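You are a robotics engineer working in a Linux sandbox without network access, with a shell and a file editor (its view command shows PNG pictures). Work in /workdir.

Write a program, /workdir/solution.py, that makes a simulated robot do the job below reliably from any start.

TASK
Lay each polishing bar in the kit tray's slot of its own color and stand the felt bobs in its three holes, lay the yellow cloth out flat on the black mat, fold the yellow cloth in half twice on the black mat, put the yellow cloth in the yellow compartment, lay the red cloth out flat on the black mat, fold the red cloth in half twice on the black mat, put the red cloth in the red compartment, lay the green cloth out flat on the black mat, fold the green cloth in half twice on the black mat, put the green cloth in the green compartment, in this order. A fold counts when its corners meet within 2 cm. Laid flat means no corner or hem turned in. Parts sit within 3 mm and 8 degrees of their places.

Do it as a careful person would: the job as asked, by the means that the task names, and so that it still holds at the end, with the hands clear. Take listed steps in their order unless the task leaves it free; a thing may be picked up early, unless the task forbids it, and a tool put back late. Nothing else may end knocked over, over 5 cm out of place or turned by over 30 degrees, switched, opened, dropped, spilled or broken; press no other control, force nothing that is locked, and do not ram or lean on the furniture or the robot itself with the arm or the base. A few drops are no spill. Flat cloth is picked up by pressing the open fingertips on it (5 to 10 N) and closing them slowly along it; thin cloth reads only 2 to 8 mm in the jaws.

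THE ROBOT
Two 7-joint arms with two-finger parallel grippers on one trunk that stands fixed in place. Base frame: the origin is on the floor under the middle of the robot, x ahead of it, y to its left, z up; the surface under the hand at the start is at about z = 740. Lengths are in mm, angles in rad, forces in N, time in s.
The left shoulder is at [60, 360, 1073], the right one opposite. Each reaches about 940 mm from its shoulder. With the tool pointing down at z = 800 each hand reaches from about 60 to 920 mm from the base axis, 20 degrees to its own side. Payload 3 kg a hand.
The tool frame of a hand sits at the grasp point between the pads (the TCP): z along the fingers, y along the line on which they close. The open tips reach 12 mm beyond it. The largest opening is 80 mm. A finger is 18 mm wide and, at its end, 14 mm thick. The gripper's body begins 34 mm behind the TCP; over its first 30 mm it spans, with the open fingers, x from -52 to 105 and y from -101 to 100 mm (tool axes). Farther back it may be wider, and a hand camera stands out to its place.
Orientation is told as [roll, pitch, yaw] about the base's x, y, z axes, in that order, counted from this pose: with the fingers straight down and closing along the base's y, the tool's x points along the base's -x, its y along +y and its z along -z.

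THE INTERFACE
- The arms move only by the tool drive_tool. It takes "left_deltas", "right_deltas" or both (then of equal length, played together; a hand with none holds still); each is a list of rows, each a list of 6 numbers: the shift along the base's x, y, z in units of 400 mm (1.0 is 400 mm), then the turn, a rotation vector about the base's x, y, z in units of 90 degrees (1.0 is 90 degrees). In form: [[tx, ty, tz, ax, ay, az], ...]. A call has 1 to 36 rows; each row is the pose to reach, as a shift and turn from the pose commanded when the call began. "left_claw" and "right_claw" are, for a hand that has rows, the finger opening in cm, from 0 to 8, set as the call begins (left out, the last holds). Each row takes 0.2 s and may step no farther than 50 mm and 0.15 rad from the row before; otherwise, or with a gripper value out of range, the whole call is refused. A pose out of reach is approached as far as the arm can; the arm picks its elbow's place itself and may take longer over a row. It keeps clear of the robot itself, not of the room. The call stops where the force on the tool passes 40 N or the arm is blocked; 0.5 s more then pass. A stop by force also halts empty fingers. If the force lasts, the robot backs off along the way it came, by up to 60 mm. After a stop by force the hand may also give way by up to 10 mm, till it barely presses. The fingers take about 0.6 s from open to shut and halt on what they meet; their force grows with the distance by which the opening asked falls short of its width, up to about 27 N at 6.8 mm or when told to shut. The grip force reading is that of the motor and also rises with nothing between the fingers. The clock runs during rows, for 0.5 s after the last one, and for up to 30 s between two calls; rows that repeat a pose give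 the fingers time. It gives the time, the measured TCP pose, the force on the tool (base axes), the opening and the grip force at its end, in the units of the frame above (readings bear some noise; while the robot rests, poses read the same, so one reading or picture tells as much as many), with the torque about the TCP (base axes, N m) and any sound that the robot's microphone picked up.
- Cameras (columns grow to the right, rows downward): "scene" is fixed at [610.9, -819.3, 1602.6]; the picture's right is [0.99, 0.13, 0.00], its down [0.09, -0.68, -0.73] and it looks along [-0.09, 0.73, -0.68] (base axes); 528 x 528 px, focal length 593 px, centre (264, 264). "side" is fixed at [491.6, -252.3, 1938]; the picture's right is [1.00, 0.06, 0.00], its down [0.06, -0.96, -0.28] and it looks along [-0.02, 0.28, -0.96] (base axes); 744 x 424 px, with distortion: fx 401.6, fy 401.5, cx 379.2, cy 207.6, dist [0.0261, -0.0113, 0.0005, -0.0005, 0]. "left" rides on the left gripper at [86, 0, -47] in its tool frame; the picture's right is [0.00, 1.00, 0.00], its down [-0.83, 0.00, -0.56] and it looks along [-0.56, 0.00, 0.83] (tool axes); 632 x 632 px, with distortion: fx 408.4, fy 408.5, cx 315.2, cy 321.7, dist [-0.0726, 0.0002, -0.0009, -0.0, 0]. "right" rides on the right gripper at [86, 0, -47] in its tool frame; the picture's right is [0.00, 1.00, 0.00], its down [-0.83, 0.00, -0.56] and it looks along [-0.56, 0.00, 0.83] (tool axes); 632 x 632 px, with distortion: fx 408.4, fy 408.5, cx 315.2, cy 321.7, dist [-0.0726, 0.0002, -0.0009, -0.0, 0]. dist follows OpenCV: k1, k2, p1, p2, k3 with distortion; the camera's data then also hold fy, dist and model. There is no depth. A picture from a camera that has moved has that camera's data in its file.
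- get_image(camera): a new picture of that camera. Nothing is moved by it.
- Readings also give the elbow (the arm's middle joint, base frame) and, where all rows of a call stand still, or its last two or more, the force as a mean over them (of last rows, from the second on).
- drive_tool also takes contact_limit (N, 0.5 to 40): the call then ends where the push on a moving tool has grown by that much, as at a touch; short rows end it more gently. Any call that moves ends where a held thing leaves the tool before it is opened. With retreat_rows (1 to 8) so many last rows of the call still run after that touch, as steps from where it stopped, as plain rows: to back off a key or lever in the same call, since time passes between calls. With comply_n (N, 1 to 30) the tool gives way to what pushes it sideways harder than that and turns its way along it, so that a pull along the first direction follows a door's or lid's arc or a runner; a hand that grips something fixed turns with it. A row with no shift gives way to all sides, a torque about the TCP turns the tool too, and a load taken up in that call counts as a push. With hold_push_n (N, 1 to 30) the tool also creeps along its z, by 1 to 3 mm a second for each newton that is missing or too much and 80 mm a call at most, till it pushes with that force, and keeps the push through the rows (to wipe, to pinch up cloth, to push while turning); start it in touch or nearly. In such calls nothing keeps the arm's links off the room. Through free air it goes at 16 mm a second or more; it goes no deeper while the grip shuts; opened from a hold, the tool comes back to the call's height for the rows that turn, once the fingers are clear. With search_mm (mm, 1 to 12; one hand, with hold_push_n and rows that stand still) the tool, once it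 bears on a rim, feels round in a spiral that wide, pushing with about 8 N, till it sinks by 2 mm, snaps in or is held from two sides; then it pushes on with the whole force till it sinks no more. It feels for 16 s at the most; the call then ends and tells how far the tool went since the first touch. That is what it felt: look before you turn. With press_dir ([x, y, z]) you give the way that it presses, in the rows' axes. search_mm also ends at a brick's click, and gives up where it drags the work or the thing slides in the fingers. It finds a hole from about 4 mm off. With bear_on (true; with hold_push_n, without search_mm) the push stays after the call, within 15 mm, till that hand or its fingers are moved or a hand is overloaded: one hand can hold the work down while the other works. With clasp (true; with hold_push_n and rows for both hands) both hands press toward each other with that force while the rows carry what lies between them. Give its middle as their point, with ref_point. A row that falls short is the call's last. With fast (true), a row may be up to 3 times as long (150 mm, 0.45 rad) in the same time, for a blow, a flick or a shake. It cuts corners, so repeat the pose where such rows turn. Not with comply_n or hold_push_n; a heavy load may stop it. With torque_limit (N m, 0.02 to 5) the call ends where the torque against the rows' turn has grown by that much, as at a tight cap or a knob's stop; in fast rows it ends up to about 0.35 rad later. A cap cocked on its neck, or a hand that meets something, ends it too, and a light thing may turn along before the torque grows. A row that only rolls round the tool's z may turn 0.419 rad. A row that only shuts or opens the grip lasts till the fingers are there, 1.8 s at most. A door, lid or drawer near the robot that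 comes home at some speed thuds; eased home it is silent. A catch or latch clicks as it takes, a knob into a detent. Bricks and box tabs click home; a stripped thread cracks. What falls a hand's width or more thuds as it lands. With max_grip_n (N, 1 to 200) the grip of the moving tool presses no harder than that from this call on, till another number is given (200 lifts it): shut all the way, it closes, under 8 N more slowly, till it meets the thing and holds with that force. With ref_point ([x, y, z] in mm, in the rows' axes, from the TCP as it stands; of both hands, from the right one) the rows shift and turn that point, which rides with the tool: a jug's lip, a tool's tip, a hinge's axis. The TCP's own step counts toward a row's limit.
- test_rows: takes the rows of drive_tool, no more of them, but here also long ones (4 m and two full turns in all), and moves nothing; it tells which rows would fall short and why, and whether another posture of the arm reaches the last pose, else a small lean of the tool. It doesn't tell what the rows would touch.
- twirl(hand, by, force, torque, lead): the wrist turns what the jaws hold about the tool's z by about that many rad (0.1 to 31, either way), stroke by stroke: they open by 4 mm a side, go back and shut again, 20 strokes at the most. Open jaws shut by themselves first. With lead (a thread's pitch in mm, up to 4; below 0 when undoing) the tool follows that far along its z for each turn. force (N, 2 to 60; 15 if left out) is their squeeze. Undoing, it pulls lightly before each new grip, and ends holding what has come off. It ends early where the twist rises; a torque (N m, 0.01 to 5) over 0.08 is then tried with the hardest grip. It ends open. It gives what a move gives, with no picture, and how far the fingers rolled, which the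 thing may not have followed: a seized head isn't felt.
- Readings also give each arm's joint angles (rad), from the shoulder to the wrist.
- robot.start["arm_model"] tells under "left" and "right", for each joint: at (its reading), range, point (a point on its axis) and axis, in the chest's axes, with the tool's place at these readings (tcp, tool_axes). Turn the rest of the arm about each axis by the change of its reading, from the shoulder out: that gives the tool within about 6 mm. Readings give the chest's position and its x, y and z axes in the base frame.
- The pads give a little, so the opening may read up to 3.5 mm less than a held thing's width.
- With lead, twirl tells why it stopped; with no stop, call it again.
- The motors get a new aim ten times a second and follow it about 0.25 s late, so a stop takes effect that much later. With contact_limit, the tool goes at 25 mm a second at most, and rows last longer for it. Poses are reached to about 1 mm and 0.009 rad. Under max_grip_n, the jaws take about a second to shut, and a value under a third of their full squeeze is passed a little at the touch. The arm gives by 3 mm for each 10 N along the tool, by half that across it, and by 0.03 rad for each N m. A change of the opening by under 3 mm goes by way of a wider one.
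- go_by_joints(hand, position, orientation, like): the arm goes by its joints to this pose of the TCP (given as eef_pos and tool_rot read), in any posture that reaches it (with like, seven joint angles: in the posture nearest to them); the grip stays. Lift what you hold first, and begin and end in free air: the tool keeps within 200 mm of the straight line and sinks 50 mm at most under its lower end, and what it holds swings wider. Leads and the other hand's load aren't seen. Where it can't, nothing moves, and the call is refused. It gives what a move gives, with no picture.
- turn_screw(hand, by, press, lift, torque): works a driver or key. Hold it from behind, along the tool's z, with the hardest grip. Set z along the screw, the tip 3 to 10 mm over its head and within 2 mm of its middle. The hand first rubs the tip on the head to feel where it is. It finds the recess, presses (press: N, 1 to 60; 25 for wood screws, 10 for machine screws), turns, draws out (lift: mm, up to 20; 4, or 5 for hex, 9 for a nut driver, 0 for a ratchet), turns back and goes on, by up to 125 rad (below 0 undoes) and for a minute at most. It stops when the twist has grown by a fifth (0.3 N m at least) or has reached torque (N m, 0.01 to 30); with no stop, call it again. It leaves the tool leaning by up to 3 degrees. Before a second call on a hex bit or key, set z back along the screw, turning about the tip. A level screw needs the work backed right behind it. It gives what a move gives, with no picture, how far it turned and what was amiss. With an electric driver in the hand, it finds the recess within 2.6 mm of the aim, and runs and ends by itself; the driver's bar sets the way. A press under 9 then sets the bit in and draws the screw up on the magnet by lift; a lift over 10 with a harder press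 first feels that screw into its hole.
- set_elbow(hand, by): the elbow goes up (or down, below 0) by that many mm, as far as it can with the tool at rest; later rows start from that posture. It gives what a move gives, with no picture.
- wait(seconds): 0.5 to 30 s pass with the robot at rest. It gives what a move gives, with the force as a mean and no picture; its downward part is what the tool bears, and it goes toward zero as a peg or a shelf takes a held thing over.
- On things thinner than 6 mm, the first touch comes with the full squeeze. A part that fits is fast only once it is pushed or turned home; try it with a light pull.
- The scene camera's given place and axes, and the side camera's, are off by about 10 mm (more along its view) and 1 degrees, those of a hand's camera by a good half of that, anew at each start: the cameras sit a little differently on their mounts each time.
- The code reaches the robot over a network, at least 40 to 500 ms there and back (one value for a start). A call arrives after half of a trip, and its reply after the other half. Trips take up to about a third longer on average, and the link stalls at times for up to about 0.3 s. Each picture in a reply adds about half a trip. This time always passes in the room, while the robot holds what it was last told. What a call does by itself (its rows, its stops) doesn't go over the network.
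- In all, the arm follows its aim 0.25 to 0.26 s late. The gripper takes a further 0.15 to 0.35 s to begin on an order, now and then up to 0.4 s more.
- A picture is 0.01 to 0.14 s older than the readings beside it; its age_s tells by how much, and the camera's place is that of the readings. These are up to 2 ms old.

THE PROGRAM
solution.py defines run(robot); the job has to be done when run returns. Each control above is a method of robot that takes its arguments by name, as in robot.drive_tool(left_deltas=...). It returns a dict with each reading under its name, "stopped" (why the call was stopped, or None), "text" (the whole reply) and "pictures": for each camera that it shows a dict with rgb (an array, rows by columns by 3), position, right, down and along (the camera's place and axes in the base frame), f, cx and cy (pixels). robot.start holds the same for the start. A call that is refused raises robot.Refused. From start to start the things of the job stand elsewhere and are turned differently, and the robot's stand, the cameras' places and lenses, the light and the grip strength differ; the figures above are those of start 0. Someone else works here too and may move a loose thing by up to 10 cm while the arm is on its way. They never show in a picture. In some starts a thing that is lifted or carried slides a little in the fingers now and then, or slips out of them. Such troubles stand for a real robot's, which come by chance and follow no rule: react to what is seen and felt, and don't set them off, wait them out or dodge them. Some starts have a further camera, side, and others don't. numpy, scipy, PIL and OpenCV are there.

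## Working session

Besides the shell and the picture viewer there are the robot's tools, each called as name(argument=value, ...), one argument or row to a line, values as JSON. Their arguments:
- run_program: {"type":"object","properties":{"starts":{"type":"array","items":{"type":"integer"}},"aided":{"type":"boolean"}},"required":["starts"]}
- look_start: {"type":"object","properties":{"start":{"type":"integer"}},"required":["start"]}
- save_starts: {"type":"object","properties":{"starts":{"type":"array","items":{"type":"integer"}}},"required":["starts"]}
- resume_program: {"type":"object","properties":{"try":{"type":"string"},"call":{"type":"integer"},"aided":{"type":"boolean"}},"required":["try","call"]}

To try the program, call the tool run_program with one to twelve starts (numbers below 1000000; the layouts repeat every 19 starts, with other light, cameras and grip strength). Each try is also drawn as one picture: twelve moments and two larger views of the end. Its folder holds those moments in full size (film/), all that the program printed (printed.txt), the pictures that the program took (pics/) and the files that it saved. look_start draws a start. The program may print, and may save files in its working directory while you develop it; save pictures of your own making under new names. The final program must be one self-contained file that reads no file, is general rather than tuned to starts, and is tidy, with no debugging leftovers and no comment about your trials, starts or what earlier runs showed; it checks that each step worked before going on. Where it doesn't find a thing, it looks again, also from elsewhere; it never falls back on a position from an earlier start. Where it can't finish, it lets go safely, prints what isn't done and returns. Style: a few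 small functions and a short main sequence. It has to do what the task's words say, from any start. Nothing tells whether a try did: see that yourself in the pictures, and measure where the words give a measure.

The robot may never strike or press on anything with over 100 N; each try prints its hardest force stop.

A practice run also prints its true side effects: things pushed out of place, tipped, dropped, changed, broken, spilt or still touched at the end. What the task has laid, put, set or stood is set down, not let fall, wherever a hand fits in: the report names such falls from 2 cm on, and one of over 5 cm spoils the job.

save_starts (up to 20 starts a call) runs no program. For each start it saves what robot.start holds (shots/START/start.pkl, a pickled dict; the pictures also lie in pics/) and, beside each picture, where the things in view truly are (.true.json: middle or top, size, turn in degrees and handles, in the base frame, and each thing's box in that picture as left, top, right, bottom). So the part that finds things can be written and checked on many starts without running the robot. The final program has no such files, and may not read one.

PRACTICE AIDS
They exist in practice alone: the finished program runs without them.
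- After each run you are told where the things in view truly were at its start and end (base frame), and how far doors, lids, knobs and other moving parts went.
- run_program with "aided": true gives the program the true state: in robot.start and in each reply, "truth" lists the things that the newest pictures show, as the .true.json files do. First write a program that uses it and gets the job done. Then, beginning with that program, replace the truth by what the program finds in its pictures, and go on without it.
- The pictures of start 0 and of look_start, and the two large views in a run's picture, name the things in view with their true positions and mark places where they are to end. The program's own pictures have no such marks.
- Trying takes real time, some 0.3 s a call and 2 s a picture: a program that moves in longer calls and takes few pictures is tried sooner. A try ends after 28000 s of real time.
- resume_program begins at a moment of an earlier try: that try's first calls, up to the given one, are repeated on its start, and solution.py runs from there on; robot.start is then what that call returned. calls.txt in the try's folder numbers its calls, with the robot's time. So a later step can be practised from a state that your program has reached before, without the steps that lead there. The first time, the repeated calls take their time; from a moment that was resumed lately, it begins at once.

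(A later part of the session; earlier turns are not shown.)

```bash
cd /workdir && cat src/d_spread.py; cat exp/e6.py; cat dev.py; cat off.py
```

```text
# ---------------------------------------------------------------- spreading a cloth

CLOTH = 250.0
PINCH = 40.0  # the jaws' opening before a pinch
HANG_HEIGHT = 530.0  # above the mat
INSET_ACROSS, INSET_ALONG = 28.0, 13.0  # a corner is pinched this far from its hem, and from the side hem


class Cloth:
    """A cloth's outline as seen from above."""

    def __init__(self, plan, mask):
        self.plan, self.mask = plan, mask
        self.area = mask.sum() * plan.cell ** 2
        edge = gaussian_filter1d(plan.place(outline(mask)), 1.5, axis=0, mode="wrap")
        arc = np.r_[0, np.cumsum(np.linalg.norm(np.diff(edge, axis=0), axis=1))]
        self.edge = np.column_stack([np.interp(np.arange(0, arc[-1]), arc, column) for column in edge.T])
        self.middle = plan.place(np.argwhere(mask).mean(axis=0)[::-1])

    def foothold(self, hand, yaws, merit):
        """The place of highest merit where both open fingers stand on the cloth, and the tool's yaw."""
        depth = cv2.distanceTransform(self.mask.astype(np.uint8), cv2.DIST_L2, 5)
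        cells = np.argwhere(self.mask)[::5]
        points, options = self.plan.place(cells[:, ::-1]), []
        worth = merit(points) - 3 * np.maximum(overreach(hand, points) + 30, 0)
        for yaw in yaws:
            reach = heading(yaw + PI / 2)[:2] * (PINCH / 2 + 7)
            footing = np.min([map_coordinates(depth, (cells + k * reach).T, order=0) for k in (-1, 0, 1)], axis=0)
            score = worth + 10 * np.minimum(footing - 8, 0)
            options.append((score.max(), points[score.argmax()], yaw))
        return max(options, key=lambda option: option[0])[1:]

    def corners(self):
        """Index along the outline and angle turned, for each place where it turns sharply outward."""
        before, after = self.edge - np.roll(self.edge, 30, axis=0), np.roll(self.edge, -30, axis=0) - self.edge
        turn = np.arctan2(np.cross(before, after)[:, 2], np.sum(before * after, axis=1))
        turn *= np.sign(turn.sum())
        peaks = find_peaks(np.tile(turn, 3), height=0.75, distance=40)[0] - len(turn)
        return [(i, turn[i]) for i in peaks if 0 <= i < len(turn)]

    def hems(self):
        """Flaw and ends of each stretch of the outline that runs like a whole hem from corner to corner."""
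        found, corners = [], self.corners()
        for (i, first), (j, second) in zip(corners, corners[1:] + corners[:1]):
            stretch = np.roll(self.edge, -i, axis=0)[:(j - i) % len(self.edge) + 1]
            chord = stretch[-1] - stretch[0]
            bulge = np.abs(np.cross(stretch - stretch[0], unit(chord))[:, 2]).max()
            flaw = abs(norm(chord) - CLOTH + 4) + bulge + 30 * (abs(first - PI / 2) + abs(second - PI / 2))
            found.append((flaw, stretch[0], stretch[-1]))
        return sorted(found, key=lambda hem: hem[0])


def find_cloth(picture, colour, near, reach=300):
    """The largest piece of this colour round near that is no mere mark, or None."""
    plan = Plan(picture, near, reach)
    mask = ~opened(~(coloured(plan.rgb, colour) > 0), 7)
    parts = patches(opened(mask, 3), 5000)
    return Cloth(plan, parts[0]) if parts else None


def pair(middle, yaw, span, lean=0.0):
    """Poses of the two hands side by side, closing along yaw, leaning away from each other."""
    return {hand: (middle + SIDE[hand] * span / 2 * heading(yaw + PI / 2), outward(hand, yaw, -lean)) for hand in HANDS}


def pinch(rig, holds, surface, opening=PINCH, force=6, slow=False):
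    """Press each hand's open fingers on the cloth at its (point, axes), close them along it and lift a little."""
    rig.move({hand: [(at(rig.tcp(hand), max(rig.tcp(hand)[2], surface + 90)), None), (at(point, surface + 90), axes)]
              for hand, (point, axes) in holds.items()}, jaws=opening, rest=1)
    rig.move({hand: [(at(point, surface + 18), axes)] for hand, (point, axes) in holds.items()}, step=25, rest=1)
    for _ in range(3):
        if not rig.stay(holds, 4, hold_push_n=force):
            break
    if slow:
        rig.stay(holds, jaws=0, hold_push_n=force, max_grip_n=5)
        rig.stay(holds, jaws=0, max_grip_n=200)
    elif rig.stay(holds, jaws=0, hold_push_n=force):
        rig.stay(holds, jaws=0)
    rig.follow({hand: [(rig.tcp(hand) + 35 * UP, None)] for hand in holds}, step=15)
    for hand in holds: rig.look(hand)
    return all(rig.width(hand) > 1.0 for hand in holds)


def let_go(rig, hands, sweep=np.zeros(3)):
    """Open the fingers, brush the pinched ridge over, and lift the hands."""
    rig.stay(hands, jaws=PINCH)
    rig.move({hand: [(rig.tcp(hand) + sweep, None), (rig.tcp(hand) + 1.3 * sweep + 20 * UP, None),
                     (rig.tcp(hand) + 1.3 * sweep + 90 * UP, None)] for hand in hands}, step=20)


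def lay(rig, end, yaw, forward, span, depth, lean=0.0):
    """Let the cloth hang that deep between the hands, then lay it down while they go forward along yaw to end."""
    ahead = forward * heading(yaw)
    stations = [pair(end - back * ahead + up * UP, yaw, span, lean)
                for back, up in ((depth + 20, depth + 70), (depth, depth), (30, 48), (0, 18))]
    lift = {hand: [(at(rig.tcp(hand), max(rig.tcp(hand)[2], end[2] + 0.8 * depth)), None)] for hand in HANDS}
    rig.move({hand: lift[hand] + [stations[0][hand]] for hand in HANDS}, step=35, ease=True, rest=2)
    for hand in HANDS: rig.look(hand)
    rig.move({hand: [station[hand] for station in stations[1:]] for hand in HANDS}, step=20, ease=True)
    return ahead


def watching(hand, apex, turn):
    """The pose from which a hand's camera looks level at a cloth that hangs from apex."""
    axes = outward(hand, -SIDE[hand] * turn, 0.6 - PI / 2)
    return apex - 300 * (unit(at(axes[:, 2], 0)) + UP), axes


def tip_rays(picture, colour, apex):
    """Rays to the three lowest tips in the outline of the cloth that hangs from apex."""
    parts = patches(opened(coloured(picture.rgb, colour) > 0, 3), 400)
    if not parts:
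        raise Trouble("no cloth hangs from the hand")
    axis = picture.project(apex - np.outer(np.arange(40, 260, 20), UP))
    rays = picture.rays(min(map(outline, parts), key=lambda edge: cdist(axis, edge).min(axis=1).mean()))
    facing = unit(at(apex - picture.eye, 0))
    drop = -rays[:, 2] * ((apex - picture.eye) @ facing) / (rays @ facing)
    rays, drop = np.roll(rays, -drop.argmin(), axis=0), gaussian_filter1d(np.roll(drop, -drop.argmin()), 2)
    return rays[sorted(find_peaks(drop, prominence=2)[0], key=lambda i: -drop[i])[:3]]


def lowest_tip(rig, holder, colour):
    """The lowest tip of the hanging cloth on which three pictures from the free hand agree."""
    free, apex, pictures = OTHER[holder], rig.tcp(holder), []
    for turn in (0.45, -0.3, 0.07):
        rig.go(free, *watching(free, apex, turn), jaws=80, rest=1)
        pictures.append(rig.look(free))
    eyes = [picture.eye for picture in pictures]
    tips = [meeting(eyes, rays) for rays in product(*(tip_rays(picture, colour, apex) for picture in pictures))]
    tips = [(point, miss) for point, miss in tips if norm((point - apex)[:2]) < 150 and norm(point - apex) < 370]
    if not tips:
        raise Trouble("the hanging cloth shows no tip")
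    return min(tips, key=lambda tip: tip[0][2] + 6 * tip[1])[0]


def catch(rig, holder, colour, hem=False):
    """Take the lowest tip of the hanging cloth, or the hem beside it, with the free hand."""
    free, apex = OTHER[holder], rig.tcp(holder)
    aside, level = vec(0, SIDE[free], 0), outward(free, 0, -PI / 2)
    for _ in range(3):
        tip = lowest_tip(rig, holder, colour)
        log('TIP', tip - apex)
        goal = tip + 12 * UP
        if hem:
            now = wrap(rig.state[holder + "_tool_rot"][2] + SIDE[holder] * PI / 2)
            turn = wrap(now - bearing(tip - apex), PI) - now
            rig.go(holder, apex, spin(turn * UP) @ rig.axes(holder), ease=True)
            radial = at(spin(turn * UP) @ (tip - apex), 0)
            goal = at(apex + radial - 15 * unit(radial), tip[2] + 55) + 36 * aside
        rig.go(free, goal + 110 * aside, level, jaws=70, rest=1)
        rig.go(free, goal, step=35)
        rig.stay([free], jaws=0)
        rig.look(free)
        if rig.width(free) > 0.6:
            return norm(goal - apex)
        rig.go(free, goal + 110 * aside, jaws=70)
    raise Trouble("the fingers missed the hanging cloth")


def hand_over(rig, apex, length):
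    """Bring the corner in the right hand up to apex and let the left hand go."""
    slack = np.clip(0.7 * length, 150, 200)
    rig.move({"right": [(apex + vec(0, -90, -220), outward("right", 0, -0.8)), (apex + vec(0, -20, -110), outward("right"))],
              "left": [(apex + vec(0, slack - 120, -80), None), (apex + vec(0, slack - 20, -150), outward("left", 0, -0.7))]},
             ease=True)
    rig.stay(["left"], jaws=70)
    rig.move({"right": [(apex, outward("right"))], "left": [watching("left", apex, 0.45)]}, ease=True)


def view_mat(rig, hand, mat, colour):
    travel(rig, hand, *rig.viewpoint(hand, mat, 400, outward(hand, 0, 0.3)), jaws=80, rest=1)
    cloth = find_cloth(rig.look(hand), colour, mat + 2 * UP)
    if not cloth:
        raise Trouble("the cloth is not on the mat")
    log('CLOTH area %.2f' % (cloth.area / CLOTH ** 2), *box_round(cloth.edge), [round(h[0]) for h in cloth.hems()])
    return cloth


def corner_hold(cloth, hand, corner, other, across=INSET_ACROSS, along=INSET_ALONG):
    """Where and how a hand pinches this end of a hem."""
    hem = unit(other - corner)
    inward = np.cross(UP, hem) * np.sign(np.cross(UP, hem) @ (cloth.middle - corner))
    return corner + across * inward + along * hem, outward(hand, wrap(bearing(inward), PI))


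def open_up(rig, mat, colour, cloth, hem):
    """Pick the cloth up anyhow, find two neighbouring corners and lay it down by them."""
    point, yaw = cloth.foothold("left", np.linspace(-1.2, 0.9, 8), lambda p: np.linalg.norm(p - cloth.middle, axis=1))
    take_over(rig, "left")
    if not pinch(rig, {"left": (point, tool(yaw))}, mat[2]):
        raise Trouble("the fingers missed the cloth")
    apex = mat + vec(-10, -30, HANG_HEIGHT)
    rig.move({"left": [(at(point, mat[2] + 340), None), (apex, outward("left"))], "right": [watching("right", apex, 0.45)]},
             ease=True)
    hand_over(rig, apex, catch(rig, "left", colour))
    span = catch(rig, "right", colour, hem) + 15
    log('SPAN', span)
    middle = mat + vec(100, span / 2 - 125, 330)
    rig.move({hand: [pose] for hand, pose in pair(middle, 0, span).items()}, ease=True)
    let_go(rig, ["left"], 20 * lay(rig, at(middle, mat[2]) - vec(200, 0, 0), 0, -1, span, 190))
    cloth, held = view_mat(rig, "left", mat, colour), at(rig.tcp("right"), mat[2] + 2)
    corner = max(cloth.edge, key=lambda p: p[0] - 0.5 * abs(norm(p - held) - 235))
    log('NEXT', norm(corner - held))
    if not pinch(rig, {"left": corner_hold(cloth, "left", corner, held, 30, 22)}, mat[2]):
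        raise Trouble("the fingers missed the corner")
    let_go(rig, HANDS, 25 * lay(rig, mat + vec(80, 0, 0), 0, 1, 218, 215))
V={}
def touch(rig,holds,surface,opening):
    rig.move({h:[(at(rig.tcp(h),max(rig.tcp(h)[2],surface+70)),None),(at(p,surface+70),a),(at(p,surface+24),a)] for h,(p,a) in holds.items()},jaws=opening,rest=1)
    rig.follow({h:[(at(p,surface+17),a)] for h,(p,a) in holds.items()},step=5,rest=1)
    rig.follow({h:[(at(p,surface+13.5+8*np.hypot(*a[:2,2])),a)] for h,(p,a) in holds.items()},step=1.5)
def close(rig,hands,opening,style,force=6):
    rig.stay(hands,3,hold_push_n=force)
    if style==1:
        for k in (.75,.5,.25): rig.stay(hands,jaws=opening*k,hold_push_n=force)
    if style==2:
        rig.stay(hands,jaws=0,hold_push_n=force,max_grip_n=4); rig.stay(hands,jaws=0,max_grip_n=200)
    elif rig.stay(hands,jaws=0,hold_push_n=force): rig.stay(hands,jaws=0)
def pinch(rig,holds,surface,opening=PINCH,force=6,tag='',lift=35):
    left=dict(holds)
    for k in range(3):
        touch(rig,left,surface,opening+6*k); style=(V['style']+k)%3
        close(rig,left,opening+6*k,style,force)
        log('PINCH',tag,'style',style,'try',k,'open',opening+6*k,[(h[0],rig.width(h)) for h in left])
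        left={h:v for h,v in left.items() if rig.width(h)<1.1}
        if not left: break
        rig.follow({h:[(rig.tcp(h)+12*UP,None)] for h in left},step=15)
    rig.follow({h:[(rig.tcp(h)+lift*UP,None)] for h in holds},step=15)
    for h in holds: rig.look(h)
    return all(rig.width(h)>1.0 for h in holds)
def lay2(rig,end,yaw,forward,span,depth,axes=None,lean=0):
    ahead=forward*heading(yaw)
    def st(back,up):
        P=pair(end-back*ahead+up*UP,yaw,span,lean)
        return P if axes is None else {h:(P[h][0],axes[h]) for h in P}
    S=[st(depth+20,depth+70),st(depth,depth),st(25,50),st(-5,29),st(0,18)]
    rig.move({h:[(at(rig.tcp(h),max(rig.tcp(h)[2],end[2]+.8*depth)),None),S[0][h]] for h in HANDS},step=35,ease=True,rest=2)
    rig.move({h:[s[h] for s in S[1:]] for h in HANDS},step=20,ease=True)
    return ahead
def unpinch(rig,hands,surface,opening,drag):
    rig.follow({h:[(at(rig.tcp(h),surface+14),None)] for h in hands},step=2)
    rig.stay(hands,3,hold_push_n=5); rig.stay(hands,jaws=opening,hold_push_n=5)
    for h in hands: rig.look(h)
    if norm(drag)>1: rig.follow({h:[(rig.tcp(h)+drag,None)] for h in hands},step=6,hold_push_n=4)
    rig.follow({h:[(rig.tcp(h)+10*UP,None),(rig.tcp(h)+80*UP,None)] for h in hands},step=25)
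def top_view(rig,mat,colour,hand='right'):
    take_over(rig,hand); return view_mat(rig,hand,mat,colour)
def drop(rig,mat):
    held=[h for h in HANDS if rig.width(h)<15]
    if held:
        rig.follow({h:[(at(mat,rig.tcp(h)[2])+vec(0,SIDE[h]*110,0),outward(h)),(mat+vec(0,SIDE[h]*110,60),None)] if h in held else [rest_pose(h)] for h in HANDS}); let_go(rig,held)
def mirrored(rig,holder,apex,length):
    m=vec(1,SIDE[holder],1); f=OTHER[holder]; slack=np.clip(.7*length,150,200)
    rig.move({f:[(apex+m*vec(0,-90,-220),outward(f,0,-.8)),(apex+m*vec(0,-20,-110),outward(f))],
              holder:[(apex+m*vec(0,slack-120,-80),None),(apex+m*vec(0,slack-20,-150),outward(holder,0,-.7))]},ease=True)
    rig.stay([holder],jaws=70)
    rig.move({f:[(apex,outward(f))],holder:[watching(holder,apex,.45)]},ease=True)
def open_up(rig,mat,colour,cloth):
    point,yaw=cloth.foothold("left",np.linspace(-1.2,.9,8),lambda p:np.linalg.norm(p-cloth.middle,axis=1))
    take_over(rig,"left")
    if not pinch(rig,{"left":(point,tool(yaw))},mat[2]-(3 if max(abs((point-mat)[:2]))>150 else 0),tag='heap'): raise Trouble("missed the cloth")
    apex=mat+vec(-10,-30,HANG_HEIGHT)
    rig.move({"left":[(at(point,mat[2]+340),None),(apex,outward("left"))],"right":[watching("right",apex,.45)]},ease=True)
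    holder='left'
    for k in range(5):
        length=catch(rig,holder,colour); log('LEN',k,length)
        if length>280 and k or k==4: break
        mirrored(rig,holder,apex,length); holder=OTHER[holder]
    span=length+15; log('SPAN',span)
    middle=mat+vec(100,span/2-125,330)
    rig.move({h:[p] for h,p in pair(middle,0,span).items()},ease=True)
    let_go(rig,["left"],20*lay(rig,at(middle,mat[2])-vec(200,0,0),0,-1,span,190))
    cloth,held=view_mat(rig,"left",mat,colour),at(rig.tcp("right"),mat[2]+2)
    corner=max(cloth.edge,key=lambda p:p[0]-.5*abs(norm(p-held)-235)); log('NEXT',norm(corner-held))
    if not pinch(rig,{"left":corner_hold(cloth,"left",corner,held,35,20)},mat[2],tag='apex'): raise Trouble("missed the corner")
    unpinch(rig,HANDS,mat[2],44,20*lay2(rig,mat+vec(75,0,0),0,1,218,215))
def ends(cloth,fw):
    return [max(cloth.edge,key=lambda p:fw*p[0]+s*p[1]) for s in(1,-1)]
def relay(rig,mat,cloth,fw,kind):
    l,r=ends(cloth,fw); C={'left':(l,r),'right':(r,l)}; width=norm(l-r); log('RELAY',kind,fw,width)
    if kind==2:
        H={}
        for h in HANDS:
            p,a=corner_hold(cloth,h,*C[h],27,24); H[h]=p,spin(-fw*SIDE[h]*.6*UP)@a
        if not pinch(rig,H,mat[2],36,tag='diag'): raise Trouble('missed')
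        ax={h:outward(h,-fw*SIDE[h]*.6) for h in HANDS}
        unpinch(rig,HANDS,mat[2],38,10*lay2(rig,mat+vec(fw*83,0,0),0,fw,width-48-8,205,ax))
        return
    op,across=((40,34),(26,24),None,(40,30))[kind]
    if not pinch(rig,{h:corner_hold(cloth,h,*C[h],across,14) for h in HANDS},mat[2],op,tag='hem'): raise Trouble('missed')
    ahead=lay2(rig,mat+vec(fw*(125-across-op/2),0,0),0,fw,width-28,250-across-op/2)
    if kind==3:
        rig.follow({h:[(rig.tcp(h)+25*ahead+4*UP,None)] for h in HANDS},step=5,jaws=44)
        rig.follow({h:[(rig.tcp(h)+80*UP,None)] for h in HANDS},step=25)
    else: unpinch(rig,HANDS,mat[2],op+4,op/2*ahead)
def dragback(rig,mat,cloth,fw,far):
    l,r=ends(cloth,fw); C={'left':(l,r),'right':(r,l)}
    touch(rig,{h:corner_hold(cloth,h,*C[h],22,18) for h in HANDS},mat[2],4)
    rig.stay(HANDS,3,hold_push_n=4)
    rig.follow({h:[(rig.tcp(h)+vec(fw*far,0,0),None)] for h in HANDS},step=8,hold_push_n=4)
    rig.follow({h:[(rig.tcp(h)+10*UP,None),(rig.tcp(h)+80*UP,None)] for h in HANDS},step=25)
def frame(cloth,about):
    mid,L,W,yaw=box_round(cloth.edge); yaw=wrap(yaw,PI/2,about); u,v=heading(yaw),heading(yaw+PI/2)
    a,b=(cloth.edge-mid)@u,(cloth.edge-mid)@v
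    side=lambda a,b,s:np.median(a[(s*a>0)&(np.abs(b)<.6*np.abs(b).max())])
    a0,a1,b0,b1=side(a,b,-1),side(a,b,1),side(b,a,-1),side(b,a,1)
    return mid+u*(a0+a1)/2+v*(b0+b1)/2,yaw,a1-a0,b1-b0
def fold1(rig,mat,cloth,lead,delta):
    mid,yaw,L,W=frame(cloth,0); u=heading(yaw); log('FRAME',mid,yaw,L,W)
    if L<238: mid=mid+u*lead*(245-L)/2
    if not pinch(rig,pair(mid+u*delta/2,yaw,W-28),mat[2],30,tag='fold1'): raise Trouble('missed fold1')
    y=-1.45
    let_go(rig,HANDS,22*lay(rig,mat-42*heading(y),y,-1,W-28,110,.15))
def fold2(rig,mat,cloth,lean):
    mid,yaw,L,W=frame(cloth,0); u,v=heading(yaw),heading(yaw+PI/2); log('FRAME',mid,yaw,L,W)
    b=(cloth.edge-mid)@v; near=np.abs((cloth.edge-mid)@u)<28; hi,lo=np.median(b[near&(b>0)]),np.median(b[near&(b<0)])
    hi-=11-12*np.sin(lean); lo+=4+9-12*np.sin(lean)
    pinch(rig,pair(mid+v*(hi+lo)/2,yaw,hi-lo,lean),mat[2],36,tag='fold2')
    let_go(rig,HANDS,22*lay(rig,mat-vec(42,0,0),0,-1,hi-lo,108,lean))
def stow(rig,mat,cloth,kind,goal):
    mid,yaw,L,W=frame(cloth,0); u,v=heading(yaw),heading(yaw+PI/2); log('FRAME',mid,yaw,L,W); R=['right']
    take_over(rig,'right'); edge=mid-u*L/2
    if kind==3:
        pinch(rig,{'right':(edge+u*40,outward('right',yaw))},mat[2]+3,50,10,tag='stow',lift=20); hang=L-65
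    else:
        op,roll=((45,.07),(30,.09),(45,.15))[kind]
        ax=spin(-roll*v)@outward('right',yaw)
        p=edge+u*(op/2-4-12*np.sin(roll))
        touch(rig,{'right':(p,ax)},mat[2]-.5+(op/2+6)*np.sin(roll),op)
        rig.stay(R,3,hold_push_n=5); rig.look('right')
        if kind<2:
            for k in(2/3,1/3,0):
                rig.follow({'right':[(rig.tcp('right')+u*op/6,None)]},step=op/11,jaws=op*k,hold_push_n=5)
        else:
            for k in(2/3,1/3,0): rig.stay(R,2,jaws=op*k,hold_push_n=5)
        rig.stay(R,jaws=0)
        log('SCOOP',kind,rig.width('right')); rig.look('right'); hang=L-op
        rig.follow({'right':[(rig.tcp('right')+20*UP,None)]},step=15); rig.look('right')
    rig.move({'right':[(rig.tcp('right')+u*50+70*UP,outward('right',yaw)),(mat+vec(40,0,220),outward('right'))],'left':[watching('left',mat+vec(40,0,470),.9)]},step=25,ease=True); rig.look('left'); rig.look('right')
    end=goal+vec(L/2-hang-3,0,0)
    rig.move({'left':[rest_pose('left')],'right':[(end+vec(hang-5,0,hang+80),None)]},step=30,ease=True,rest=2)
    rig.move({'right':[(end+vec(hang-5,0,hang+8),None),(end+vec(25,0,50),None),(end+vec(0,0,26),None)]},step=15,ease=True)
    rig.look('right')
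    rig.stay(R,jaws=36); rig.look('right'); rig.go('right',rig.tcp('right')+90*UP,step=20)
    rig.go('right',*rig.viewpoint('right',goal,300,outward('right',0,.3)),jaws=80,rest=1); rig.look('right')
def run(robot):
    robot=Spy(robot); rig=Rig(robot); w=which(robot); log('layout',w); colour='yellow'
    V['style']=w%3
    try:
        mat,yaw=calibrate(rig); log('mat',mat,np.degrees(yaw)); mat[2]+=.8
        near=mat+vec(113,-252,TRAY_HEIGHT-3); ins=survey(rig,'right',near,lambda p:find_insert(p,near),'insert')
        goal=at(ins.middle-166*heading(ins.yaw),mat[2]+3)
        near=at(mat+vec(90,200,0),mat[2]+10)
        cloth=survey(rig,'left',near,lambda p:find_cloth(p,colour,near),'cloth')
        for k in range(2):
            try: open_up(rig,mat,colour,cloth)
            except Trouble as e: log('TROUBLE',e); drop(rig,mat)
            cloth=top_view(rig,mat,colour)
            if cloth.area>.68*CLOTH**2: break
        else: return
        lead=1
        for j in range(3 if k==0 else 1):
            try: relay(rig,mat,cloth,-lead,(w+j)%4)
            except Trouble as e: log('TROUBLE',e); drop(rig,mat)
            lead=-lead; cloth=top_view(rig,mat,colour)
        if cloth.area<.91*CLOTH**2:
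            dragback(rig,mat,cloth,-lead,45); cloth=top_view(rig,mat,colour)
        fold1(rig,mat,cloth,lead,(8,14)[w//2%2]); cloth=top_view(rig,mat,colour)
        fold2(rig,mat,cloth,(.15,.25)[w%2]); cloth=top_view(rig,mat,colour)
        stow(rig,mat,cloth,(w+w//4)%4,goal)
    except Exception: log(traceback.format_exc())


# ---------------------------------------------------------------- DEV
import time, pickle, traceback
def log(*a):
    with open('log.txt','a') as f: print(*[str(np.round(x.astype(float),1).tolist()).replace(' ','') if isinstance(x,np.ndarray) else ('%.2f'%x if isinstance(x,float) else x) for x in a],file=f)
class Spy:
    def __init__(s,robot):
        s._r=robot; s.start=robot.start; s.Refused=robot.Refused; s.last=robot.start; s.n=0; s.t0=time.time()
    def _who(s):
        return '/'.join(f.name for f in traceback.extract_stack()[:-2] if f.name not in('drive','follow','move','go','stay','look','wait','run','<module>','_run','<lambda>','<dictcomp>','<listcomp>') and f.filename==traceback.extract_stack()[-1].filename)[-48:]
    def drive_tool(s,**kw):
        L=s.last=s._r.drive_tool(**kw); hs=[h for h in HANDS if h+'_deltas' in kw]
        log('t%.0f'%L['t'],s._who(),'n%d'%len(kw[hs[0]+'_deltas']),*['%s%s F%s w%s g%.0f'%(h[0],str(np.round(L[h+'_eef_pos'],1).tolist()).replace(' ',''),str(np.round(L[h+'_wrist_force']).astype(int).tolist()).replace(' ',''),L[h+'_width'],L[h+'_grip_force'])+(' T%s'%str(np.round(100*np.array(L[h+'_ft_torque'])@tool(*L[h+'_tool_rot'][::-1])).astype(int).tolist()[:2]).replace(' ','') if 'hold_push_n' in kw else '') for h in hs],(L['stopped'] or '')[:100],*[l[:200] for l in L['text'].split('\n') if not l.startswith(('left_','right_','left j','right j','t:','chest','stopped','stops so'))])
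        return L
    def wait(s,**kw):
        s.last=s._r.wait(**kw); return s.last
    def test_rows(s,**kw):
        r=s._r.test_rows(**kw); log('test',r['text'][:200]); return r
    def get_image(s,camera):
        r=s._r.get_image(camera=camera); s.n+=1
        p=dict(r['pictures'][camera]); p['truth']=r.get('truth'); p['state']={k:v for k,v in s.last.items() if k not in('pictures','truth','text')}; p['cam']=camera; p['who']=s._who()
        p['rgb']=cv2.imencode('.png',p['rgb'])[1]
        if RIG and camera in HANDS: p['mount']=RIG[0].mount[camera]; p['gains']=RIG[0].gains[camera]; p['place']=RIG[0].camera[camera][0]
        pickle.dump(p,open('s%03d.pkl'%s.n,'wb')); log('  pic',s.n,camera,p['who'])
        return r
    def __getattr__(s,k): return getattr(s._r,k)
RIG=[]
_init=Rig.__init__
def _init2(self,robot):
    _init(self,robot); RIG[:]=[self]
Rig.__init__=_init2
def seed(robot):
    return int(abs(robot.start['left_eef_pos'][0])*10)
def which(robot):
    return min(IDS,key=lambda s:abs(IDS[s]-robot.start['left_eef_pos'][0]))
IDS={0: 564.2, 1: 460.8, 2: 507.4, 3: 591.9, 4: 500.1, 5: 537.1, 6: 498.7, 7: 587.8, 8: 592.0, 9: 498.0, 10: 444.6, 11: 512.4, 12: 453.9, 13: 481.7, 14: 437.4, 15: 452.8, 16: 461.4, 17: 487.4, 18: 426.4}
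"""offline helpers"""
import glob, pickle, os
exec(''.join(open(f).read() for f in sorted(glob.glob('/workdir/src/[a-y]_*.py'))),globals())
def log(*a): print(*[np.round(x,1) if isinstance(x,np.ndarray) else x for x in a])
def load(path,mount=None,gains=None):
    d=pickle.load(open(path,'rb'))
    if d['rgb'].ndim<3: d['rgb']=cv2.imdecode(d['rgb'],1)
    st=d['state']; h=d['cam']; place=vec(*st[h+'_eef_pos'])+tool(*st[h+'_tool_rot'][::-1])@d.get('place',vec(86,0,-47))
    p=Picture(d,place,d.get('mount',np.zeros(6)) if mount is None else mount,d.get('gains',np.ones(3)) if gains is None else gains); p.d=d; p.path=path
    return p
def pics(run,who=None):
    out=[]
    for f in sorted(glob.glob(f'/workdir/runs/{run}/s[0-9]*.pkl')):
        d=pickle.load(open(f,'rb'))
        if who is None or who in d.get('who',''): out.append(load(f))
    return out
def bgr(rgb): return np.clip(rgb,0,255).astype(np.uint8)[:,:,::-1].copy()
def sheet(ims,cols=4,size=400,out='/workdir/tmp/m.png',labels=None):
    o=[]
    for i,im in enumerate(ims):
        h,w=im.shape[:2]; s=size/max(h,w); im=cv2.resize(im,(int(w*s),int(h*s)),interpolation=cv2.INTER_AREA if s<1 else cv2.INTER_CUBIC)
        c=np.zeros((size,size,3),np.uint8); c[:im.shape[0],:im.shape[1]]=im
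        if labels: cv2.putText(c,str(labels[i]),(3,14),0,.5,(255,0,255),1)
        o.append(c)
    while len(o)%cols: o.append(o[0]*0)
    cv2.imwrite(out,np.vstack([np.hstack(o[i:i+cols]) for i in range(0,len(o),cols)]))

def hsv(rgb):
    hue, saturation, value = cv2.split(cv2.cvtColor(cv2.GaussianBlur(rgb, (0, 0), 0.8), cv2.COLOR_RGB2HSV))
    return np.where(hue > 240, hue - 360, hue), saturation, value
```

View /workdir/start0/pics/000_side.png

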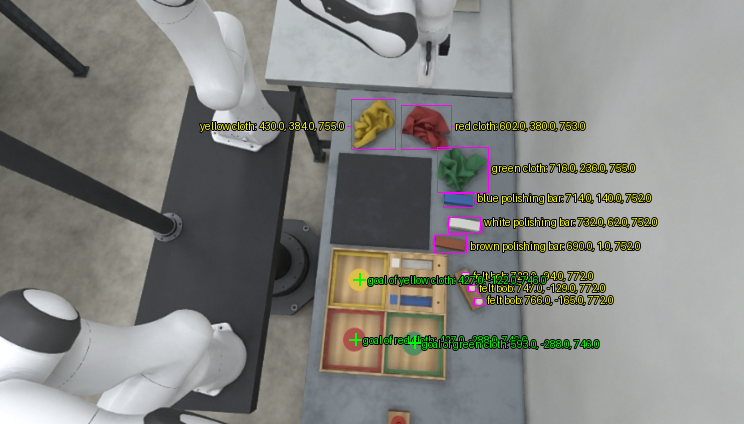

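```bash
cd /workdir && cat tmp/v19.py tmp/v20.py tmp/p5.py; ls runs; ls runs/014_start0 | head -30; cat start0/pics/000_side.true.json 2>/dev/null | head -c 3000; cat exp/e2.py
```

```text
from off import *
import sys
run=sys.argv[1]; ims=[];lab=[]; N=int(sys.argv[2])
for s in sys.argv[3:]:
    P=[p for p in pics('%s_start%s'%(run,s)) if p.d['who'].endswith('view_mat')][:N]
    for p in P:
        pl=Plan(p,vec(480,150,745),230,2.0); ims.append(bgr(pl.rgb*1.4)[::-1,::-1].copy()); lab.append(s+p.path[-8:-4]+p.d['who'][-4:])
    for k in range(N-len(P)): ims.append(ims[-1]*0); lab.append('')
sheet(ims,N,min(230,1950//N),labels=lab)
from off import *
import sys
run,a,b=sys.argv[1],int(sys.argv[2]),int(sys.argv[3]); ims=[];lab=[]
for k in [k for k in range(a,b+1) if os.path.exists('runs/%s/s%03d.pkl'%(run,k))]:
    p=load('runs/%s/s%03d.pkl'%(run,k)); ims.append(bgr(p.rgb*1.3)); lab.append('%d %s %s'%(k,p.d['cam'][0],p.d['who'][-12:]))
sheet(ims,int(sys.argv[4]) if len(sys.argv)>4 else 5,int(sys.argv[5]) if len(sys.argv)>5 else 380,labels=lab)
from off import *
ims=[];lab=[]
for s,k in ((2,38),(10,42),(7,46),(0,31),(1,31),(1,45),(9,30),(8,45)):
    P=[p for p in pics('014_start%d'%s) if p.d['who'].endswith('view_mat')]
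    p=min(P,key=lambda p:abs(int(p.path[-7:-4])-k))
    pl=Plan(p,vec(480,130,745),165,0.7); g=pl.rgb.sum(2); m=coloured(pl.rgb,'yellow')>0
    med=np.median(g[m]); im=np.clip((g/med-.7)*500,0,255)*m
    ims.append(np.dstack([im]*3).astype(np.uint8)[::-1,::-1].copy()); lab.append('%d %s'%(s,p.path[-7:-4]))
sheet(ims,4,470,labels=lab)
002_start1
003_start0
004_start0
005_start0
005_start1
005_start2
005_start3
006_start0
006_start1
006_start2
006_start3
006_start4
006_start5
006_start6
006_start7
006_start8
007_start0
007_start1
007_start2
007_start3
007_start4
007_start5
008_start1
009_start0
009_start1
009_start10
009_start11
009_start13
009_start14
009_start15
009_start16
009_start17
009_start18
009_start2
009_start9
010_start19
010_start20
010_start21
010_start22
010_start23
010_start24
010_start30
010_start33
010_start34
010_start35
010_start36
010_start37
011_start0
011_start1
011_start10
011_start11
011_start2
011_start3
011_start4
011_start5
011_start6
011_start7
011_start8
011_start9
012_start0
012_start1
012_start2
012_start3
013_start38
013_start39
013_start40
013_start41
013_start42
013_start43
013_start44
013_start45
013_start46
013_start47
013_start48
013_start49
014_start0
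014_start1
014_start10
014_start11
014_start2
014_start3
014_start4
014_start5
014_start6
014_start7
014_start8
014_start9
015_start0
015_start1
calls.txt
film
film.png
log.txt
pics
printed.txt
s001.pkl
s002.pkl
s003.pkl
s004.pkl
s005.pkl
s006.pkl
s007.pkl
s008.pkl
s009.pkl
s010.pkl
s011.pkl
s012.pkl
s013.pkl
s014.pkl
s015.pkl
s016.pkl
s017.pkl
s018.pkl
s019.pkl
s020.pkl
s021.pkl
s022.pkl
s023.pkl
s024.pkl
def truth(robot,name,near):
    T=[t for t in robot.last.get('truth') or [] if name in t['name'] and 'centre' in t]
    if not T: return None
    t=min(T,key=lambda t:norm(vec(*t['centre'])-near)); return t['centre'],t.get('yaw'),t.get('tilt')
def parts(robot,rig,mat):
    table=mat[2]-MAT_THICK
    near=at(mat+vec(80,-250,0),table+TRAY_HEIGHT)
    insert=survey(rig,'right',near,lambda p:find_insert(p,near),'the tray'); log('insert',insert.middle,np.degrees(insert.yaw))
    rig.move({'right':[rest_pose('right')]})
    for colour in BAR_COLOURS:
      try:
        near=at(mat+vec(230,-70,0),table+BAR_HEIGHT)
        find=lambda p,near:[b for b in find_bars(p,colour,near) if not insert.covers(b[0])]
        top,yaw=survey(rig,'left',near,lambda p:find(p,near),'bar')[0]
        hand='left'
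        grip=pick_up(rig,hand,top,yaw,find,BAR_WIDTH,-1.5); log('grip',grip,truth(robot,colour+' pol',top))
        pitch=rig.state[hand+'_tool_rot'][1]
        travel(rig,hand,insert.middle+vec(0,0,110),tool(insert.yaw,pitch),rest=1)
        insert=find_insert(rig.look(hand),insert.middle) or insert; log('insert',insert.middle,np.degrees(insert.yaw))
        place=insert.slots[colour]+spin(UP*insert.yaw)@grip+BAR_HEIGHT*UP; axes=tool(insert.yaw,pitch)
        rig.go(hand,place+20*UP,axes,rest=1); rig.look(hand); robot.wait(seconds=.5); log('held',truth(robot,colour+' pol',place),rig.tcp(hand))
        ok=lower_into(rig,hand,place,axes,SLOT_DEPTH,[vec(x,y,0) for x,y in((0,0),(1.2,0),(-1.2,0),(0,1),(0,-1),(2.4,0),(-2.4,0))])
        rig.stay([hand],jaws=38); rig.go(hand,rig.tcp(hand)+90*UP,rest=1); rig.look(hand); robot.wait(seconds=.5)
        log('RESULT',colour,ok,truth(robot,colour+' pol',place))
      except Trouble as e: log('TROUBLE',e)
    for k in range(3):
      try:
        near=at(mat+vec(280,-240,0),table+BOB_TOP)
        find=lambda p,near:[(b[0],0.0) for b in find_bobs(p,near) if not insert.covers(b[0])]
        hand='right'
        top,yaw=min(survey(rig,hand,near,lambda p:find(p,near),'bob'),key=lambda b:b[0][0])
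        grip=pick_up(rig,hand,top,yaw,find,BOB_WIDTH,8); log('grip',grip,truth(robot,'bob',top))
        pitch=rig.state[hand+'_tool_rot'][1]
        travel(rig,hand,insert.middle+vec(15,0,120),tool(insert.yaw,pitch),rest=1)
        insert=find_insert(rig.look(hand),insert.middle) or insert; log('insert',insert.middle,np.degrees(insert.yaw))
        place=insert.holes[k]+spin(UP*insert.yaw)@grip+BOB_LENGTH*UP; axes=tool(insert.yaw,pitch)
        rig.go(hand,place+15*UP,axes,rest=1); rig.look(hand); robot.wait(seconds=.5); log('held',truth(robot,'bob',place),rig.tcp(hand))
        ok=lower_into(rig,hand,place,axes,HOLE_DEPTH,[vec(x,y,0) for x,y in((0,0),(.8,0),(-.8,0),(0,.8),(0,-.8),(1.6,0),(-1.6,0),(2.4,0),(-2.4,0))])
        rig.stay([hand],jaws=28); rig.go(hand,rig.tcp(hand)+70*UP,rest=1); rig.look(hand); robot.wait(seconds=.5)
        log('RESULT bob',k,ok,truth(robot,'bob',place))
      except Trouble as e: log('TROUBLE',e)
def hang(robot,rig,mat,colour):
    near=at(mat+vec(90,200,0),mat[2]+10)
    plan,mask=survey(rig,'left',near,lambda p:find_cloth(p,colour,near),'cloth')
    point,yaw=heap_pinch(plan,mask,40); log('heap',point,yaw)
    travel(rig,'left',at(point,830),tool(yaw),jaws=40)
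    rig.follow({'left':[(at(point,mat[2]+20),None)]},step=20)
    pinch(rig,['left'])
    rig.follow({'left':[(rig.tcp('left')+40*UP,None)]},step=20)
    station=vec(470,100,HANG_HEIGHT); holder='left'
    rig.move({'left':[(at(point,1080),None),(station,outward('left'))],'right':[watching('right',station,.45)]},ease=True)
    for it in range(2):
        free=OTHER[holder]; s=SIDE[free]
        tip,err=lowest_tip(rig,holder,colour); log('tip',tip,err,'len',norm(tip-station))
        level=outward(free,0,-PI/2); goal=at(tip,max(tip[2]+12,925))
        rig.go(free,goal+vec(0,s*110,0),level,jaws=60,rest=1); rig.look(free)
        rig.go(free,goal,step=35); rig.stay([free],jaws=0); rig.look(free)
        away=unit(goal-station)
        st=rig.follow({free:[(goal+45*away,None)]},contact_limit=3)
        ln=norm(rig.tcp(free)-rig.tcp(holder)); log('span',ln,st,rig.width(free))
        if not st:
            rig.go(free,goal+vec(0,s*110,0),jaws=60); continue
        d=np.clip(.7*ln,150,200)
        rig.follow({free:[(at(station,1050)+vec(0,s*90,0),outward(free,0,-.8)),(at(station,1160)+vec(0,s*20,0),outward(free))],holder:[(at(station,1190)+vec(0,-s*(d-120),0),None),(at(station,1120)+vec(0,s*(20-d),0),outward(holder,0,-.7))]},ease=True)
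        rig.stay([holder],jaws=70)
        rig.follow({free:[(station,outward(free))],holder:[watching(holder,station,.45)]},ease=True)
        holder=free
    free=OTHER[holder]
    tip,err=lowest_tip(rig,holder,colour); log('tip',tip,err,'len',norm(tip-station))
    rig.look(holder)
    scan(rig,holder,station)
def scan(rig,holder,station):
    free=OTHER[holder]
    for a in np.linspace(-2.4,2.4,9):
        rig.go(holder,station,outward(holder,a),ease=True,rest=1); rig.look(free)
    rig.go(holder,station,outward(holder,1.2),ease=True,rest=1); rig.look(free)
def run(robot):
    robot=Spy(robot); rig=Rig(robot); w=which(robot); log('layout',w)
    try:
        mat,yaw=calibrate(rig); log('mat',mat,np.degrees(yaw))
        parts(robot,rig,mat)
        hang(robot,rig,mat,('yellow','red','green')[w%3])
    except Exception: log(traceback.format_exc())
```

```bash
cd /workdir && ./py tmp/v19.py 014 9 0 1 2 3 6 7 8 9 10
```

```text
(no output)
```

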